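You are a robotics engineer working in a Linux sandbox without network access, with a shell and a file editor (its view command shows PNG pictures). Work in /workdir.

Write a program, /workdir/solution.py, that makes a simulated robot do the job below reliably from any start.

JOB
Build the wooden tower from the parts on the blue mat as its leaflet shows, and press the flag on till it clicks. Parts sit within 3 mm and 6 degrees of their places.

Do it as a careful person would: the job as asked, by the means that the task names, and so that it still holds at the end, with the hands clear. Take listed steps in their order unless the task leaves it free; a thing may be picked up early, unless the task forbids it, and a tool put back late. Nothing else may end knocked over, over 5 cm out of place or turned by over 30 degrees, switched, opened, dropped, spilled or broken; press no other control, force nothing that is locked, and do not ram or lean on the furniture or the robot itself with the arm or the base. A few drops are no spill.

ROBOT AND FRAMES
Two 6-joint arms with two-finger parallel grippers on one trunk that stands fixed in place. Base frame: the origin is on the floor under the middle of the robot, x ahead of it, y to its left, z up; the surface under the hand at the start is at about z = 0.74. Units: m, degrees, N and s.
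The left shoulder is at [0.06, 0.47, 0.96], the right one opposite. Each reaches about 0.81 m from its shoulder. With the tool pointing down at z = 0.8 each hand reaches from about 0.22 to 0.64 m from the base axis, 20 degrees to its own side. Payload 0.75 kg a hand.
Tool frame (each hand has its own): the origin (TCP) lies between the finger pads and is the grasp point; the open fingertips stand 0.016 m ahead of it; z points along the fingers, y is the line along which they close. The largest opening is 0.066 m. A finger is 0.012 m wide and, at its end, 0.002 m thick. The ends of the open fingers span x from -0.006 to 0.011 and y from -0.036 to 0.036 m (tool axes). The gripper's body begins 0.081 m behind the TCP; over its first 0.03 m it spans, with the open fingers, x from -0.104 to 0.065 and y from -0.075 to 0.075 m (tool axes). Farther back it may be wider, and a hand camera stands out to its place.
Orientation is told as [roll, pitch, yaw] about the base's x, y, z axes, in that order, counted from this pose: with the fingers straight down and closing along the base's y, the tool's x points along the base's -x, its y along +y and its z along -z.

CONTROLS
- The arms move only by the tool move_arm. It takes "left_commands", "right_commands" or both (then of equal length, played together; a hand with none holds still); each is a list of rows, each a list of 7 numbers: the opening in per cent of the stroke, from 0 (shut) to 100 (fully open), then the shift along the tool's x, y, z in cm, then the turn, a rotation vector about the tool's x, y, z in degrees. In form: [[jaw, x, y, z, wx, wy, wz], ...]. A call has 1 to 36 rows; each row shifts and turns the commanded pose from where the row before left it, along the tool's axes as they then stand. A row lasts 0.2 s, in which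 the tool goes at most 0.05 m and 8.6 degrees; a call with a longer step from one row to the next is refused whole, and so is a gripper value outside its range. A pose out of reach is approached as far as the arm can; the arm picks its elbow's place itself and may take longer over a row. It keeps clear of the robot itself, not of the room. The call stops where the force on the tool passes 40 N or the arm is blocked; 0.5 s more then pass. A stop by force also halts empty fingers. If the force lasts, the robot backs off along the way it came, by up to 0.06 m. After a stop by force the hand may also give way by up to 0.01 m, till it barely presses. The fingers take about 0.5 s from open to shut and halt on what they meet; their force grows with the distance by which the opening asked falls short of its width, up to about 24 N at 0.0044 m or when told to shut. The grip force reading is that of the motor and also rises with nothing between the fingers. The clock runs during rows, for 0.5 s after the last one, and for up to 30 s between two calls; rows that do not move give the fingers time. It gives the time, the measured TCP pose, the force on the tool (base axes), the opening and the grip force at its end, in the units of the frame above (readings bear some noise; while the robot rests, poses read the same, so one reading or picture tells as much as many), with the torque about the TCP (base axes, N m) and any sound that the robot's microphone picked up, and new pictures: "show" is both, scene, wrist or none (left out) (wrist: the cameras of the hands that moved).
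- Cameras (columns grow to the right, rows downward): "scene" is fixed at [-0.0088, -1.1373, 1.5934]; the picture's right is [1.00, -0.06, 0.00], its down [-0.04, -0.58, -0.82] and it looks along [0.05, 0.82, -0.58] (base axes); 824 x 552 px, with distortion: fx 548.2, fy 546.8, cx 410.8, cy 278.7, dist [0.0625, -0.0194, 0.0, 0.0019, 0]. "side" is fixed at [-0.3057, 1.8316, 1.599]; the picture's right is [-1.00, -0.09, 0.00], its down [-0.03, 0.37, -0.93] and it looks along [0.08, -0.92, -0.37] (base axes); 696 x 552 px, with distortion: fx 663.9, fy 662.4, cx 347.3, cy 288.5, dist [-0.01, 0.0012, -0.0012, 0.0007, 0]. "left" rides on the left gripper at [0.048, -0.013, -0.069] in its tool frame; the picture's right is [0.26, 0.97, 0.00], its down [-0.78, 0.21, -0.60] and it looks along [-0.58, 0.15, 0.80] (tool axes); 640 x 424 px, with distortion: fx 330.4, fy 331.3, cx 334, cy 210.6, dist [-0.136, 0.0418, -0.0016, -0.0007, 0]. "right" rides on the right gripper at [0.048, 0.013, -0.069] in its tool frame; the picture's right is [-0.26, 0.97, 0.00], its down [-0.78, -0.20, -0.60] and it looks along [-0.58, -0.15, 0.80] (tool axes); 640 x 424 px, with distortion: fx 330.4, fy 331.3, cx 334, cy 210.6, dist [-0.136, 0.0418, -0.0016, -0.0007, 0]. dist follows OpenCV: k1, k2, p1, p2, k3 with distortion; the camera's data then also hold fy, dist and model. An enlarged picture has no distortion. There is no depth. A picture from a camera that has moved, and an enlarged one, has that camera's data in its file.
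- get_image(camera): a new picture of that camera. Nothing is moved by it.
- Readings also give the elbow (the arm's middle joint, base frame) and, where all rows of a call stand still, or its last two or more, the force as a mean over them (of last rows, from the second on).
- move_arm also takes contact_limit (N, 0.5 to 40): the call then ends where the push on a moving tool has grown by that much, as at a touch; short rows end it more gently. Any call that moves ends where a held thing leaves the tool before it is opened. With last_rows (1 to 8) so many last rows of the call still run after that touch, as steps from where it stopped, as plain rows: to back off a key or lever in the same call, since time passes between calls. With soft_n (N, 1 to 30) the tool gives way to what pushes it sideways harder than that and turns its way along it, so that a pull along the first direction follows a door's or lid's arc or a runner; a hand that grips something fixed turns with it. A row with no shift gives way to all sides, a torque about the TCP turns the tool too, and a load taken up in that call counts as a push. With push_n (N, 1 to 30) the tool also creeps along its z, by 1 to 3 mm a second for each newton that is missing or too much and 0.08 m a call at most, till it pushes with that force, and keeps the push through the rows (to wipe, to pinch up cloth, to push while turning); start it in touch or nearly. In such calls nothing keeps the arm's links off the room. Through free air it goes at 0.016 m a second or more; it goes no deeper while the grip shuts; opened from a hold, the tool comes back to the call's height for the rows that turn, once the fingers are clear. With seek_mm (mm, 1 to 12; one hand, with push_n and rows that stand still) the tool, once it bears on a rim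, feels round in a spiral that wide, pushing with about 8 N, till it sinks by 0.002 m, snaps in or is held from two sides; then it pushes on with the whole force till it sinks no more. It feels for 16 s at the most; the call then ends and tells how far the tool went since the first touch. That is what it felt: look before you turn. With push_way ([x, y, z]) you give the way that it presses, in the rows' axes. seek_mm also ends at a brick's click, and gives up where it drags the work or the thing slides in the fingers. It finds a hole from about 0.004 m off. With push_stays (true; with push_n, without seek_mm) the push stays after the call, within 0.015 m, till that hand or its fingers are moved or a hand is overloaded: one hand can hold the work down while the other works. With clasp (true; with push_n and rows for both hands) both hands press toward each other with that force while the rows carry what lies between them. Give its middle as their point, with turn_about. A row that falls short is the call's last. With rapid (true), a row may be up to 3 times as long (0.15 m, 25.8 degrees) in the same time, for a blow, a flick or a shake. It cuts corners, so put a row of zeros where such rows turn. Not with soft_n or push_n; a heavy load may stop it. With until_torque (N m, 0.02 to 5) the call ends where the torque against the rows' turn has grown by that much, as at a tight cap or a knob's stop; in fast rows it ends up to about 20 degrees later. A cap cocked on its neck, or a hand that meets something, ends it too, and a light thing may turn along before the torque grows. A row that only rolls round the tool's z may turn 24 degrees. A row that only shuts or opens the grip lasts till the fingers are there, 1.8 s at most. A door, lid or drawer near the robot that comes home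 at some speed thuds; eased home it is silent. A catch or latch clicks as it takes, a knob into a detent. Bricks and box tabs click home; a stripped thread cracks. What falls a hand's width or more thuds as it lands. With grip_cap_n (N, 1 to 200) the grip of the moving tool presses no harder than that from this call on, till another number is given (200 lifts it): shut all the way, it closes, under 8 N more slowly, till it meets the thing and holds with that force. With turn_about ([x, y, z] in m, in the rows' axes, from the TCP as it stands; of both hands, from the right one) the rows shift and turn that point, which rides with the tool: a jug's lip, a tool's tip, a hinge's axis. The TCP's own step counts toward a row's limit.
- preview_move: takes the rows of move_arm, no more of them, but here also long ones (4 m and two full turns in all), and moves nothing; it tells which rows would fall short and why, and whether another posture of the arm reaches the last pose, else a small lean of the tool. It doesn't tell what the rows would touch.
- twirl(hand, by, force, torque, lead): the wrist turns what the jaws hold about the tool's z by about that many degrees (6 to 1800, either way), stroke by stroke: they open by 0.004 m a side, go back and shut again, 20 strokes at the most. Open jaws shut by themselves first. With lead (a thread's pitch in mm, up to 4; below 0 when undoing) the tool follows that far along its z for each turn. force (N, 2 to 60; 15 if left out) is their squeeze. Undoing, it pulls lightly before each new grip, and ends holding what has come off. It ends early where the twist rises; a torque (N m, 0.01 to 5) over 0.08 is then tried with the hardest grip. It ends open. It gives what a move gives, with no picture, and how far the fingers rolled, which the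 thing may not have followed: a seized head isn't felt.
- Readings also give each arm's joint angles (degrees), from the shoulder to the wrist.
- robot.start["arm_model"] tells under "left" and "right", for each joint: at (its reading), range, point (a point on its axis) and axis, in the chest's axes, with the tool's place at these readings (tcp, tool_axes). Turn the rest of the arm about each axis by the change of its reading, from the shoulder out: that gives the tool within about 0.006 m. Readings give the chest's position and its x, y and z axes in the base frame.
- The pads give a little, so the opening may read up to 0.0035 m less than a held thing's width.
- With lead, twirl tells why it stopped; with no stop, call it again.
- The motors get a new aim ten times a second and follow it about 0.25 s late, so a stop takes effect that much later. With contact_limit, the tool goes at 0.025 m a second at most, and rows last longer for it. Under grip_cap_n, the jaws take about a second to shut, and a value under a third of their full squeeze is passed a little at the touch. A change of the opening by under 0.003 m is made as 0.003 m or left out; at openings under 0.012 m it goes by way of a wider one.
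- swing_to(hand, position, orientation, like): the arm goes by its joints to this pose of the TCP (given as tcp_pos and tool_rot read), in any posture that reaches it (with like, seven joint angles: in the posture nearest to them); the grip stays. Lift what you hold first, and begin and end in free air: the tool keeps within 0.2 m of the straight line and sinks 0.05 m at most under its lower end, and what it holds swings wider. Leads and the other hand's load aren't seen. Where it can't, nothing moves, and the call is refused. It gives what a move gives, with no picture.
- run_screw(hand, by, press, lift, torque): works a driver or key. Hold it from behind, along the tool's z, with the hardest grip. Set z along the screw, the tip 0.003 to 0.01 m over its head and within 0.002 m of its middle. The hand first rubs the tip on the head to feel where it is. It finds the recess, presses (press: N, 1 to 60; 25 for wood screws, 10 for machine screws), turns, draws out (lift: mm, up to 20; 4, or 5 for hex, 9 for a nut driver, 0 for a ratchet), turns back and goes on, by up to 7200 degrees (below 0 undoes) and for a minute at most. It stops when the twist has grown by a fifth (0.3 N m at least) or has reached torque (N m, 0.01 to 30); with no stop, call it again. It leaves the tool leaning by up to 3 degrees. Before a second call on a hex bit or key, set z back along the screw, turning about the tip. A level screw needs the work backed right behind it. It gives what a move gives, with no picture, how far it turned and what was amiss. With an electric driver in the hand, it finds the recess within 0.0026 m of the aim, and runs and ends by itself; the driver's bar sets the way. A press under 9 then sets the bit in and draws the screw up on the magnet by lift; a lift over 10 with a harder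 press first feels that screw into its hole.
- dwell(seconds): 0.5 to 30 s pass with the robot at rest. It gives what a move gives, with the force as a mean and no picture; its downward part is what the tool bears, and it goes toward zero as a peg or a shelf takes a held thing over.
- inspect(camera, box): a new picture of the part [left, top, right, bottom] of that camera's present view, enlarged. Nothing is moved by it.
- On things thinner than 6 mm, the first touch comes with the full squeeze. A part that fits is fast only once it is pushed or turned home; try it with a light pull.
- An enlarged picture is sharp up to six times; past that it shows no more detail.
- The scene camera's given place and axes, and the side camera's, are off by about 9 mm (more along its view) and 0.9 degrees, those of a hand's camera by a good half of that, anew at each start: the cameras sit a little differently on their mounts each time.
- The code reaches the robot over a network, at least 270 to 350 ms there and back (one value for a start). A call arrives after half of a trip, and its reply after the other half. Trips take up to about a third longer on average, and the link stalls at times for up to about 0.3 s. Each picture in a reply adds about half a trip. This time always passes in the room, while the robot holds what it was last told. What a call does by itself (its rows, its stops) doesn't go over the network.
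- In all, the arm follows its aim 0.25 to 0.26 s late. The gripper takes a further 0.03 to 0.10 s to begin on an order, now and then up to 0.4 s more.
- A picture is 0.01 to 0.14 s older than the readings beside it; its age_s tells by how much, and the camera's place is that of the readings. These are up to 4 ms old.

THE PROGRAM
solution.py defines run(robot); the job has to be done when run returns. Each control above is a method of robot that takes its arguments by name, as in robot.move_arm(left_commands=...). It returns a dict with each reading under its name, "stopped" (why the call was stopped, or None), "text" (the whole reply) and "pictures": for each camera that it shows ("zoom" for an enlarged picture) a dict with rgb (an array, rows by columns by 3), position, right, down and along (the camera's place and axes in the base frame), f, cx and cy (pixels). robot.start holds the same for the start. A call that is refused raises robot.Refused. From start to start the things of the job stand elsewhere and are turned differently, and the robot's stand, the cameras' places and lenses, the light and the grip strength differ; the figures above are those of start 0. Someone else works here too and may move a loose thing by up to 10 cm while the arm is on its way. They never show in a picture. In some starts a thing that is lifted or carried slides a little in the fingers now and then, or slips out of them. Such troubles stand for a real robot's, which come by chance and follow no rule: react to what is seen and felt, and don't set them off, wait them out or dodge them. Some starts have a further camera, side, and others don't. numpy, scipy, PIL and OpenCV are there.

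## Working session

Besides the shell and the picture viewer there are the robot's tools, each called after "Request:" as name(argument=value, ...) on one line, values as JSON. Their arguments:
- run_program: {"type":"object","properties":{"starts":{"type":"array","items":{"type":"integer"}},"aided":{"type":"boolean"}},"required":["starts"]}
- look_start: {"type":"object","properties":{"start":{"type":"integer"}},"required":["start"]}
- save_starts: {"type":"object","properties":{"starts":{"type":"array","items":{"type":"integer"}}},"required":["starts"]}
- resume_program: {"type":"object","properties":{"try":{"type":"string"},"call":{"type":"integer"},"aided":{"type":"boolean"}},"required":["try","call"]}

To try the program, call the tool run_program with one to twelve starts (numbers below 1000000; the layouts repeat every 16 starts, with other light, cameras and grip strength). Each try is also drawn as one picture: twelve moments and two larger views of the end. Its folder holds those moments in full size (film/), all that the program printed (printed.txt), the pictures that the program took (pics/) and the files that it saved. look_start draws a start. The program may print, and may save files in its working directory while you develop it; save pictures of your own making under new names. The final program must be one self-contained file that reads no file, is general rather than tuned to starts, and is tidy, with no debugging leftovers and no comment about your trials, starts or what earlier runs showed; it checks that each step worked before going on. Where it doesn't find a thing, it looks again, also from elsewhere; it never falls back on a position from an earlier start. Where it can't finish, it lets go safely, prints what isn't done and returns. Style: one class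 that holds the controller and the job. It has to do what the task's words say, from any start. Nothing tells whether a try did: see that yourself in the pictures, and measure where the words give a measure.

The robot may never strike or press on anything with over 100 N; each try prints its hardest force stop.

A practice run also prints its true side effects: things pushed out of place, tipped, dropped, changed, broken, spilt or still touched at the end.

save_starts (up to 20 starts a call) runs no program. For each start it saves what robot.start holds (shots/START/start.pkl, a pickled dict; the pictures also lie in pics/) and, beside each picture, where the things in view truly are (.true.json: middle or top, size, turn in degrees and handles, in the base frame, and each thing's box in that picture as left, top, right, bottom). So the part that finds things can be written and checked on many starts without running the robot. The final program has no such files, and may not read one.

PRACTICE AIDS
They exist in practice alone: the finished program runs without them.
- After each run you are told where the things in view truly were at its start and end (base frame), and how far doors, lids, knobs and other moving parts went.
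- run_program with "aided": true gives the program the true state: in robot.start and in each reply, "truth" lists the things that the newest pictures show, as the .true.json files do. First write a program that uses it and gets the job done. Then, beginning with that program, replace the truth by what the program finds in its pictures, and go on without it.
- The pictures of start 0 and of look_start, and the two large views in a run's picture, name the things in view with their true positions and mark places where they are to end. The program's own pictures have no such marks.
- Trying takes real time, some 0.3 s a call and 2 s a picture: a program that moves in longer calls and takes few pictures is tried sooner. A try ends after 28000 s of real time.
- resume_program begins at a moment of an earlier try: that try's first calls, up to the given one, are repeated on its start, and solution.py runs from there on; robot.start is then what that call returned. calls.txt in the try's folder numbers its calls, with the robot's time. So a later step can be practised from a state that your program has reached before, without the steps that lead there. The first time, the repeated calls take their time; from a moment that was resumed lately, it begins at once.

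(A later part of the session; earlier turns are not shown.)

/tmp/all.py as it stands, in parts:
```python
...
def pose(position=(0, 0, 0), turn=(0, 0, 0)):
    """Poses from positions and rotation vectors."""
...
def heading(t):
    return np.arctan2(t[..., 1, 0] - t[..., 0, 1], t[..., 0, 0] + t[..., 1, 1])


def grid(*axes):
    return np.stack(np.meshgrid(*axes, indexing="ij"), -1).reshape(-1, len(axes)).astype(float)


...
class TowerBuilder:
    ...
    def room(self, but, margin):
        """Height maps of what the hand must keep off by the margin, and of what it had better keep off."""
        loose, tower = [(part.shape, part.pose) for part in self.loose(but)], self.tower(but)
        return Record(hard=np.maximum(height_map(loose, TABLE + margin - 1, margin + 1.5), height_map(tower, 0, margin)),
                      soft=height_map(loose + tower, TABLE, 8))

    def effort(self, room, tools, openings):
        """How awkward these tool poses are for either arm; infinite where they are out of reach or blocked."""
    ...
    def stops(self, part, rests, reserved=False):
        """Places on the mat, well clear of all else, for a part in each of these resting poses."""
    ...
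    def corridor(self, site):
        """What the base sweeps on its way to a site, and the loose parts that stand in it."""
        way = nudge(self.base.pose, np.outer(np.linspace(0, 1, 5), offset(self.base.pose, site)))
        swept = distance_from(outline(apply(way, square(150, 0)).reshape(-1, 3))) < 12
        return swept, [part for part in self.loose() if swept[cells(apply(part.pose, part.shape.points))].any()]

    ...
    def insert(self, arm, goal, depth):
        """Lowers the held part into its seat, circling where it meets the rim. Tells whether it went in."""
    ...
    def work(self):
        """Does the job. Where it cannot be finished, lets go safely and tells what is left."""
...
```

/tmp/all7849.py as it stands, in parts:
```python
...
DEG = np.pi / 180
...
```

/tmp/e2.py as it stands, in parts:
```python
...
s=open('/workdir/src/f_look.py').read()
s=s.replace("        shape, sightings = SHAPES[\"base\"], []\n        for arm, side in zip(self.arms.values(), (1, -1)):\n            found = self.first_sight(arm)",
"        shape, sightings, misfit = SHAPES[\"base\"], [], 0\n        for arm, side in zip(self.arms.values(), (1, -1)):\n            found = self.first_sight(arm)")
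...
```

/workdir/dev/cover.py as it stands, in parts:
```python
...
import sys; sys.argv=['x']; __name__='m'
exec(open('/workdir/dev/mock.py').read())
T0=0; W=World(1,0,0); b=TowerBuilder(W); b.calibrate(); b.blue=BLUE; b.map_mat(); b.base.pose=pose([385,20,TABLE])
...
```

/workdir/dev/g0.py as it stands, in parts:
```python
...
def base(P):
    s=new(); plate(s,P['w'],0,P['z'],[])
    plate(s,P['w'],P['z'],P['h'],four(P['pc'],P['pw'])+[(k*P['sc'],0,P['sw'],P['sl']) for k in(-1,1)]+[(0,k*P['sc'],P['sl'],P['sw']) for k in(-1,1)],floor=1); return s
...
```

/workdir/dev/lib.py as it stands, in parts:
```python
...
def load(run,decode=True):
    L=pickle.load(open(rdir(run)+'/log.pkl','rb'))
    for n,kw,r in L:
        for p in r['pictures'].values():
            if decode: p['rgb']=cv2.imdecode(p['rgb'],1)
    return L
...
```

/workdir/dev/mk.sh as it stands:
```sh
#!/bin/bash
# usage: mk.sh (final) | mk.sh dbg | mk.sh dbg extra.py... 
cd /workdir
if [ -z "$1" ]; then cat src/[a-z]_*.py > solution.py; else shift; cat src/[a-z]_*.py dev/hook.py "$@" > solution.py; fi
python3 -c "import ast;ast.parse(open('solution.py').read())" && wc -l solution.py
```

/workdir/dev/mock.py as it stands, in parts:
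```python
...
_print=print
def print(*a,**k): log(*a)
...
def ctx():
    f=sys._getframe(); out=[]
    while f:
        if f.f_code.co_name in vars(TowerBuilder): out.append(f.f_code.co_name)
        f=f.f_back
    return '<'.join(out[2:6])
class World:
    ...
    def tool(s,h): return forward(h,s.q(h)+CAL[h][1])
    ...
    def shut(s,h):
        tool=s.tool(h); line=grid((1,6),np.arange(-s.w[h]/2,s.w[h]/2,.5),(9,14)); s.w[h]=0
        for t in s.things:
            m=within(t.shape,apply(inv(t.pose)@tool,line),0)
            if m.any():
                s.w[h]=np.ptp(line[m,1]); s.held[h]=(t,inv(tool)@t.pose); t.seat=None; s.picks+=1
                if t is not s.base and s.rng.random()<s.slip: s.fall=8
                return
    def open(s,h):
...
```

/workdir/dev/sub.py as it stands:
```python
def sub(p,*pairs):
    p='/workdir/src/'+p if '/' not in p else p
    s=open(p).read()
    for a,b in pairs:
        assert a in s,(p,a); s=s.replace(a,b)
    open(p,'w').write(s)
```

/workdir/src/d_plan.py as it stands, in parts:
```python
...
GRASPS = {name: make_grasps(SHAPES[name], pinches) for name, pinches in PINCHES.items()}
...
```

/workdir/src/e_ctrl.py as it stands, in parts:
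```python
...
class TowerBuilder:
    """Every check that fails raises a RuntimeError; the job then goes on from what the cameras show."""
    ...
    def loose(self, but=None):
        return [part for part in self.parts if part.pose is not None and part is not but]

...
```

Request:
resume_program(try="022_start47", call=677, aided=true)

```text
start 47: the program ran to its end; ended at 2568 s after 67 calls; force stops 0; side effects: none; picture: runs/024_start47/film.png
truly, at the start (base frame, m): tower base middle [0.549, -0.047, 0.747], turned -86.0 degrees; large tower leg middle [0.596, 0.077, 0.773], turned -86.0 degrees; large tower leg middle [0.656, 0.079, 0.773], turned -2.0 degrees; large tower leg middle [0.477, 0.108, 0.773], turned -82.0 degrees; large tower leg middle [0.613, 0.164, 0.773], turned 177.0 degrees; tower arch middle [0.309, -0.06, 0.762], turned -107.0 degrees; tower arch middle [0.663, -0.101, 0.762], turned 103.0 degrees; tower arch middle [0.389, 0.191, 0.762], turned -53.0 degrees; tower arch middle [0.544, 0.135, 0.762], turned 96.0 degrees; large tower deck middle [0.614, -0.238, 0.746], turned 75.0 degrees; small tower leg middle [0.484, 0.223, 0.766], turned -77.0 degrees; small tower leg middle [0.313, 0.126, 0.766], turned -10.0 degrees; small tower leg middle [0.428, -0.118, 0.766], turned 45.0 degrees; small tower leg middle [0.376, -0.069, 0.766], turned 74.0 degrees; small tower deck middle [0.439, -0.219, 0.746], turned -88.0 degrees; wide tower shaft middle [0.4, 0.061, 0.765], turned -75.0 degrees
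truly, at the end (base frame, m): tower base middle [0.364, 0.001, 0.747], turned -90.0 degrees; large tower leg middle [0.408, -0.043, 0.781], turned -90.0 degrees; large tower leg middle [0.408, 0.045, 0.781], turned 0.0 degrees; large tower leg middle [0.32, -0.043, 0.781], turned 180.0 degrees; large tower leg middle [0.32, 0.045, 0.781], turned 90.0 degrees; tower arch middle [0.364, -0.059, 0.769], turned 180.0 degrees; tower arch middle [0.424, 0.001, 0.769], turned -90.0 degrees; tower arch middle [0.364, 0.06, 0.769], turned -180.0 degrees; tower arch middle [0.304, 0.001, 0.769], turned -90.0 degrees; large tower deck middle [0.365, 0.001, 0.814], turned 90.0 degrees; small tower leg middle [0.389, -0.024, 0.841], turned -90.0 degrees; small tower leg middle [0.341, -0.023, 0.841], turned 180.0 degrees; small tower leg middle [0.389, 0.025, 0.841], turned 0.0 degrees; small tower leg middle [0.341, 0.025, 0.841], turned 90.0 degrees; small tower deck middle [0.366, 0.001, 0.867], turned -180.0 degrees; wide tower shaft middle [0.366, 0.001, 0.893], turned 90.0 degrees
The tower is built and the flag has clicked home.
real 247 s, 68 calls
```

```bash
cd /workdir; sed -n '/press_flag$/,/CHECKPOINT/p' runs/024_start47/ev.txt | cut -c1-200; cat dev/show.py
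```

```text
709 2473s press_flag
710 2484s    mv miss [ 1.6 -0.7  0.7 -0.2 -0.3 -0.1] F [-4.7, -5.7, -1.2] w 29.9
711 2484s  #53 press_flag search flag sc 0.79 seen 1.00 [ 1.4 -0.2  0.7  0.2  0.  -0.7]
712 2486s    mv miss [ 0.5  0.1  1.   0.  -0.4  0.3] F [-0.9, 0.3, 3.3] w 29.9
713 2488s    mv miss [ 0.9 -0.3  1.1  0.2 -0.1 -0.1] F [-0.4, -0.1, 2.9] w 29.9
714 2489s  press right
715 2491s     pad [ 370.3    2.  1031. ] F [2.1, 6.6, 8.2] w 1.1
716 2491s    #54 peek search flag sc 0.55 seen 0.57 [ 1.5 -0.1 -1.   1.8 -1.  -2.8]
716 2491s    #55 peek search cabin sc 0.69 seen 0.29 [ 1.2  0.7  0.2  0.4 -0.3  0.8]
717 2493s     pad [ 370.1    1.1 1030.4] F [-0.6, -0.9, 7.1] w 1.1
718 2493s    #56 peek search flag sc 0.50 seen 0.48 [-0.3 -0.   0.7 -1.4  0.4 -0.9]
718 2493s    #57 peek search cabin sc 0.63 seen 0.29 [ 1.  -0.1  0.5  0.1  0.1  0.7]
719 2496s     pad [ 369.8    1.7 1030.2] F [2.9, 5.6, 13.3] w 1.1
720 2496s    #58 peek search flag sc 0.69 seen 0.64 [-0.8  0.6  0.1  1.9  0.7  4.8]
720 2496s    #59 peek search cabin sc 0.65 seen 0.29 [0.9 0.7 0.  0.  0.3 0.8]
721 2498s     pad [ 369.6    1.3 1029.9] F [2.2, 2.2, 15.7] w 1.1
722 2498s    #60 peek search flag sc 0.61 seen 0.60 [ 1.5  0.4 -1.1  1.7 -0.1  4.8]
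722 2498s    #61 peek search cabin sc 0.67 seen 0.30 [ 0.9  0.3 -0.2  0.   0.4  0.9]
723 2500s     pad [ 369.2    1.9 1029.4] F [2.9, 6.8, 19.5] w 0.7
724 2500s    #62 peek search flag sc 0.52 seen 0.59 [ 0.9 -0.3  0.1 -0.1 -0.6  2.4]
724 2500s    #63 peek search cabin sc 0.70 seen 0.27 [ 0.7  0.8  0.3  0.  -0.1  1.2]
725 2503s   !! ['heard: snap'] None
725 2503s     pad [ 368.8    1.1 1028.3] F [-3.7, -6.7, 15.9] w 0.7
726 2503s    #64 peek search flag sc 0.62 seen 0.48 [ 0.2  0.1  0.1  1.1  0.2 -3.9]
726 2503s    #65 peek search cabin sc 0.73 seen 0.27 [ 0.4  0.3 -0.1 -0.1 -0.3  0.5]
727 2505s     pad [ 369.1    0.4 1029.8] F [-0.4, 0.3, -1.4] w 0.7
728 2505s    #66 peek search flag sc 0.58 seen 0.45 [ 0.7 -0.5  0.6  0.9 -0.1 -3.7]
728 2505s    #67 peek search cabin sc 0.77 seen 0.27 [ 0.7 -0.2 -0.  -0.1 -0.3  0.8]
730 2509s    mv miss [ 0.3 -1.7  1.1 -0.3 -0.3  0.1] F [1.3, 0.2, -4.6] w 31.0
730 2509s CHECKPOINT 4 built 20 missing []
# show.py RUN COLS W ids...   (N = fit overlay, rN = raw picture of fit N, cN = picture of call N)
exec(open('/workdir/dev/lib.py').read())
R=Run(sys.argv[1])
mont([R.pic(int(a[1:]))['rgb'] if a[0]=='c' else R.view(int(a[1:])).rgb.clip(0,255).astype('u1') if a[0]=='r' else R.show(int(a)) for a in sys.argv[4:]],int(sys.argv[2]),int(sys.argv[3]))
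```

```bash
cd /workdir; python3 dev/show.py 24 3 1200 r53 r54 r58 r62 r64 r66
```

```text
(no output)
```

View /workdir/pics/m.png

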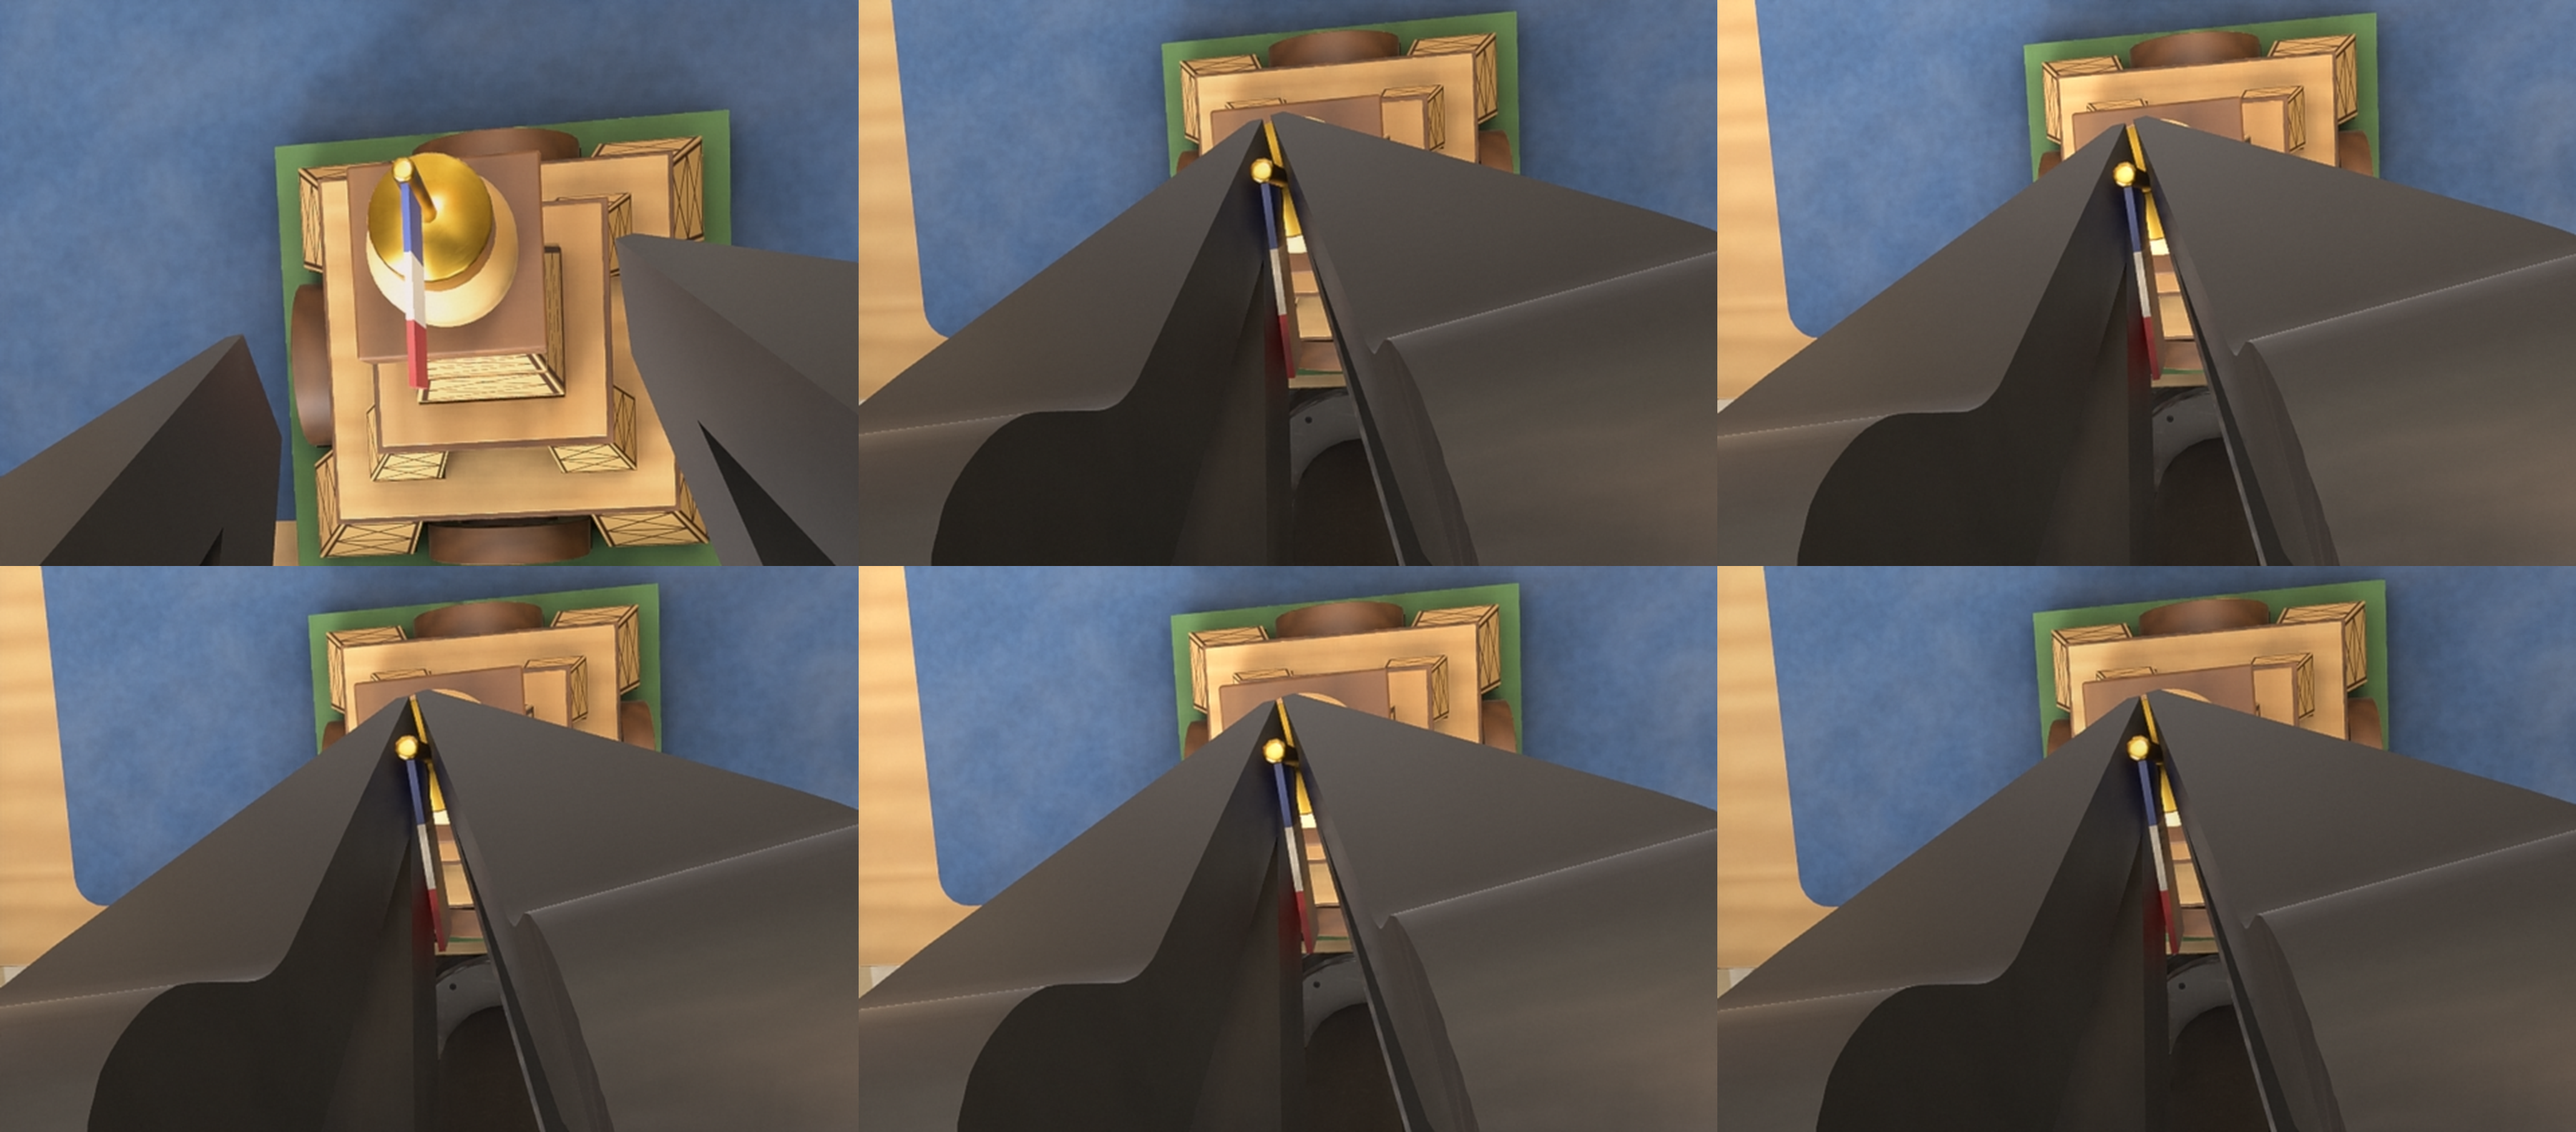

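```bash
cd /workdir; python3 - <<'E'
import sys; sys.path.insert(0,'/workdir/dev')
from sub import sub
sub('dev/mock.py',("        tool=s.tool(h); line=grid(","        if 'press' in ctx(): s.w[h]=1; return\n        tool=s.tool(h); line=grid("))
E
(timeout 570 python3 dev/mock.py 2 7 0.06 0.03 2>&1 | cut -c1-420) & (timeout 570 python3 dev/mock.py 7 12 0.06 0.03 2>&1 | cut -c1-420); wait
```

```text
seed 7 OK picks 30 hits 0 setbacks 3 cpu 84 | 
seed 8 FAIL 0 picks 1 hits 0 setbacks 0 cpu 9 | Stopped: there is no way to carry the large deck
seed 9 FAIL 19 picks 28 hits 3 setbacks 4 cpu 95 | !! HIT table 5 follow<follow<stroke<set_down call 113 ; !! HIT large leg by finger grip<let_go<release<set_down call 114 ; !! HIT large leg by finger follow<follow<stroke<let_go call 115
seed 10 FAIL 8 picks 16 hits 0 setbacks 1 cpu 107 | Stopped: there is no way to carry the large deck
seed 11 OK picks 29 hits 0 setbacks 2 cpu 112 | 
seed 2 OK picks 32 hits 0 setbacks 2 cpu 132 | 
seed 3 OK picks 30 hits 2 setbacks 4 cpu 129 | !! HIT large leg by finger grip<let_go<release<set_down call 120 ; !! HIT large leg by finger follow<follow<stroke<let_go call 121
```

```bash
cd /workdir; pgrep -af mock; for s in 8 10; do echo "== $s"; tail -8 /tmp/mock_$s.txt | cut -c1-200; done; echo == 9; grep -n -B3 -A2 "HIT" /tmp/mock_9.txt | cut -c1-200 | head -30; tail -12 /tmp/mock_9.txt | cut -c1-200; echo == 3; grep -n -B4 -A2 "HIT" /tmp/mock_3.txt | cut -c1-200
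```

```text
== 8
pick right arch [311. 107. 740.] up [ 0. -0.  1.] tilt 20 effort 1.7   t5
  [world] moves large leg [-25.  19.]
Stopped: there is no way to carry the large deck
Not in the tower: large leg, large leg, large leg, large leg, arch, arch, arch, arch, large deck, small leg, small leg, small leg, small leg, small deck, wide shaft, middle shaft, narrow shaft, cabin,
== 10
pick right arch [ 398. -276.  740.] up [ 0. -0.  1.] tilt 0 effort 2.2   t43
pick right arch [ 323. -207.  740.] up [0. 0. 1.] tilt 10 effort 3.4   t44
pick left large deck [334. 172. 739.] up [-0. -0.  1.] tilt 0 effort 0.5   t46
  [world] slip large deck
  [world] large deck lies at [425. 171.] up [-0.  0. -1.]
Setback: the large deck has slipped out
Stopped: there is no way to carry the large deck
Not in the tower: large deck, small leg, small leg, small leg, small leg, small deck, wide shaft, middle shaft, narrow shaft, cabin, dome, flag
== 9
13-Setback: the large leg has slipped out
14-pick left large leg [759. 413. 740.] up [ 0. -0.  1.] tilt 43 effort 7.8   t18
15-pick left large leg [576.  74. 761.] up [ 0.9  0.  -0.4] tilt 38 effort 7.0 twist ->stop [357. 158.] up -0.4 t25
16:!! HIT table 5 follow<follow<stroke<set_down call 113
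17-  [world] large leg lies at [342. 145.] up [-1.   0.   0.2]
18:!! HIT large leg by finger grip<let_go<release<set_down call 114
19:!! HIT large leg by finger follow<follow<stroke<let_go call 115
20-Setback: the large leg is not where it was
21-pick left large leg [314. 126. 755.] up [-1.   0.   0.2] tilt 21 effort 12.5  ->stop [457. 124.] up 1.0 t31
pick left small leg [426. 195. 740.] up [-0.  0.  1.] tilt 16 effort 1.1   t45
pick left small leg [655. 155. 740.] up [0. 0. 1.] tilt 21 effort 4.3   t47
pick right small leg [ 628. -341.  740.] up [-0.  0.  1.] tilt 18 effort 9.5  ->stop [ 287. -153.] up 1.0 t50
pick right small leg [ 287. -153.  740.] up [-0.  0.  1.] tilt 16 effort 3.0   t51
pick right small deck [ 509. -270.  740.] up [ 0. -0.  1.] tilt 0 effort 0.7   t53
pick right wide shaft [ 427. -243.  740.] up [-0.  0.  1.] tilt 10 effort 0.7   t56
pick right middle shaft [ 455. -354.  740.] up [-0.  0.  1.] tilt 10 effort 0.8   t58
pick right narrow shaft [518.  81. 751.] up [-0.   1.  -0.1] tilt 34 effort 10.2   t66
pick left cabin [330. 207. 740.] up [-0. -0.  1.] tilt 20 effort 1.4   t69
pick right dome [ 526. -387.  740.] up [0. 0. 1.] tilt 20 effort 3.3   t72
pick left flag [651. 292. 747.] up [-0.3  0.9  0. ] tilt 30 effort 8.6   t90
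The tower is built and the flag has clicked home.
== 3
17-pick left large leg [273. 406. 740.] up [0. 0. 1.] tilt 22 effort 3.0   t21
18-pick left large leg [665. 406. 761.] up [ 0.   0.9 -0.4] tilt 9 effort 13.9  ->stop [561. 121.] up -0.4 t45
19-pick left large leg [561. 121. 761.] up [ 0.   0.9 -0.4] tilt 45 effort 7.0  ->stop [513. 135.] up 0.9 t68
20-  [world] large leg lies at [533. 128.] up [0. 0. 1.]
21:!! HIT large leg by finger grip<let_go<release<set_down call 120
22:!! HIT large leg by finger follow<follow<stroke<let_go call 121
23-Setback: the large leg is not where it was
24-pick left large leg [526. 128. 740.] up [0. 0. 1.] tilt 21 effort 8.5  ->stop [514. 124.] up 1.0 t72
```

```bash
cd /workdir; grep -n "world\|Setback\|does not" /tmp/mock_9.txt | cut -c1-150; cat > /tmp/t.py <<'E'
import sys; sys.argv=['x']; __name__='m'
exec(open('/workdir/dev/mock.py').read())
T0=0; W=World(8,.06,.03); b=TowerBuilder(W); b.work()
d=[p for p in b.parts if p.name=='large deck'][0]; print_=_print
_print(d.pose[:3,3],heading(d.pose)/DEG,b.base.pose[:3,3],b.site[:3,3])
sw,w=b.corridor(b.site); _print([p.name for p in w])
_print('stops',len(b.stops(d,[np.eye(4)],sw))//18,len(b.stops(d,[np.eye(4)]))//18)
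g=GRASPS['large deck']; _print(np.isfinite(b.effort(b.room(d,2),d.pose@g.tools,g.openings)).sum(1))
_print([(p.name,p.pose[:2,3].round()) for p in b.loose()])
E
python3 /tmp/t.py
```

```text
2:  [world] moves large leg [-38.  32.]
8:Setback: the large leg is not where it was
10:  [world] slip large leg
11:  [world] large leg lies at [580.  42.] up [ 0.9  0.  -0.4]
12:  [world] narrow shaft lies at [512.  61.] up [ 0.   1.  -0.1]
13:Setback: the large leg has slipped out
17:  [world] large leg lies at [342. 145.] up [-1.   0.   0.2]
20:Setback: the large leg is not where it was
27:  [world] slip arch
28:  [world] arch lies at [529. 235.] up [0. 0. 1.]
29:Setback: the arch has slipped out
32:  [world] knocks out arch
33:  [world] arch lies at [478.   6.] up [ 0. -1.  0.]
[319.3   -2.53 739.94] 96.79921502846987 [515.97  57.07 740.  ] [355.  20. 740.]
['large deck']
stops 0 5
[36 36]
[('large leg', array([593., 349.])), ('large leg', array([ 398., -253.])), ('large leg', array([ 448., -169.])), ('large leg', array([318., -91.])), ('arch', array([ 340., -311.])), ('arch', array([300., 194.])), ('arch', array([407., 340.])), ('arch', array([ 333., -187.])), ('large deck', array([319.,  -3.])), ('small leg', array([318., 294.])), ('small leg', array([525., 188.])), ('small leg', array([ 496., -266.])), ('small leg', array([ 587., -320.])), ('small deck', array([ 620., -199.])), ('wide shaft', array([660., 409.])), ('middle shaft', array([626., 271.])), ('narrow shaft', array([617., 170.])), ('cabin', array([ 485., -384.])), ('dome', array([480., 244.])), ('flag', array([ 332., -375.]))]
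```

```bash
cd /workdir; ls shots | head -30 | tr '\n' ' '; ls shots/0 shots/0/pics; python3 - <<'E'
import json,glob
for s in range(16):
    f=glob.glob('shots/%d/pics/*scene.true.json'%s)[0]; t=json.load(open(f)); t=t if isinstance(t,list) else t.get('things',t)
    if s==0: print(t[0])
    print(s,[(x['name'][:16],[round(v*1000) for v in x['middle'][:2]]) for x in t if 'deck' in x['name'] or 'base' in x['name']])
E
```

```text
0 1 10 11 12 13 14 15 2 3 4 5 6 7 8 9 shots/0:
pics
start.pkl

shots/0/pics:
000_left.json
000_left.png
000_left.true.json
000_right.json
000_right.png
000_right.true.json
000_scene.json
000_scene.png
000_scene.true.json
000_side.json
000_side.png
000_side.true.json
{'name': 'tower base', 'centre': [0.533, -0.097, 0.747], 'size': [0.15, 0.15, 0.014], 'yaw': -84.0, 'tilt': 0, 'foot_top_z': [0.74, 0.754], 'box': [558, 292, 643, 339]}Traceback (most recent call last):
  File "<stdin>", line 5, in <module>
KeyError: 'middle'
```

```bash
cd /workdir; python3 - <<'E'
import json,glob
for s in range(16):
    d={}
    for f in glob.glob('shots/%d/pics/*.true.json'%s):
        t=json.load(open(f)); t=t if isinstance(t,list) else t.get('things',t)
        for x in t:
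            if 'deck' in x['name'] or 'base' in x['name']: d[x['name']]=[round(v*1000) for v in x['centre'][:2]]
    print(s,sorted(d.items()))
E
sed -n 26,48p /tmp/mock_9.txt | cut -c1-150
```

```text
0 [('large tower deck', [568, -262]), ('small tower deck', [360, -345]), ('tower base', [533, -97])]
1 [('large tower deck', [586, -209]), ('small tower deck', [461, -248]), ('tower base', [559, -19])]
2 [('large tower deck', [563, -212]), ('small tower deck', [441, -202]), ('tower base', [501, 12])]
3 [('large tower deck', [611, -381]), ('small tower deck', [457, -337]), ('tower base', [483, -171])]
4 [('large tower deck', [619, -168]), ('small tower deck', [484, -108]), ('tower base', [550, 45])]
5 [('large tower deck', [605, -223]), ('small tower deck', [408, -151]), ('tower base', [545, -47])]
6 [('large tower deck', [533, -274]), ('small tower deck', [422, -215]), ('tower base', [550, -55])]
7 [('large tower deck', [594, -142]), ('small tower deck', [326, -173]), ('tower base', [597, 51])]
8 [('large tower deck', [543, -354]), ('small tower deck', [532, -234]), ('tower base', [517, -92])]
9 [('large tower deck', [545, -162]), ('small tower deck', [390, -175]), ('tower base', [536, 7])]
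10 [('large tower deck', [620, -248]), ('small tower deck', [474, -199]), ('tower base', [550, -55])]
11 [('large tower deck', [605, -240]), ('small tower deck', [333, -312]), ('tower base', [546, -53])]
12 [('large tower deck', [557, -112]), ('small tower deck', [412, 68]), ('tower base', [585, 86])]
13 [('large tower deck', [589, -231]), ('small tower deck', [455, -199]), ('tower base', [564, -6])]
14 [('large tower deck', [619, -196]), ('small tower deck', [504, -234]), ('tower base', [587, -15])]
15 [('large tower deck', [614, -238]), ('small tower deck', [439, -219]), ('tower base', [549, -47])]
pick left arch [580. 249. 740.] up [-0.  0.  1.] tilt 10 effort 2.5   t38
  [world] slip arch
  [world] arch lies at [529. 235.] up [0. 0. 1.]
Setback: the arch has slipped out
pick left arch [529. 235. 740.] up [ 0. -0.  1.] tilt 0 effort 2.3   t40
pick left large deck [727. 314. 740.] up [-0.  0.  1.] tilt 30 effort 3.6   t42
  [world] knocks out arch
  [world] arch lies at [478.   6.] up [ 0. -1.  0.]
pick left small leg [356. 253. 740.] up [ 0. -0.  1.] tilt 15 effort 1.0   t44
pick left small leg [426. 195. 740.] up [-0.  0.  1.] tilt 16 effort 1.1   t45
pick left small leg [655. 155. 740.] up [0. 0. 1.] tilt 21 effort 4.3   t47
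pick right small leg [ 628. -341.  740.] up [-0.  0.  1.] tilt 18 effort 9.5  ->stop [ 287. -153.] up 1.0 t50
pick right small leg [ 287. -153.  740.] up [-0.  0.  1.] tilt 16 effort 3.0   t51
pick right small deck [ 509. -270.  740.] up [ 0. -0.  1.] tilt 0 effort 0.7   t53
pick right wide shaft [ 427. -243.  740.] up [-0.  0.  1.] tilt 10 effort 0.7   t56
pick right middle shaft [ 455. -354.  740.] up [-0.  0.  1.] tilt 10 effort 0.8   t58
pick right narrow shaft [518.  81. 751.] up [-0.   1.  -0.1] tilt 34 effort 10.2   t66
pick left cabin [330. 207. 740.] up [-0. -0.  1.] tilt 20 effort 1.4   t69
pick right dome [ 526. -387.  740.] up [0. 0. 1.] tilt 20 effort 3.3   t72
pick left flag [651. 292. 747.] up [-0.3  0.9  0. ] tilt 30 effort 8.6   t90
The tower is built and the flag has clicked home.
```

```bash
cd /workdir; mkdir -p keep/src_v3; cp src/*.py keep/src_v3/; dev/mk.sh dbg
```

```text
1819 solution.py
```

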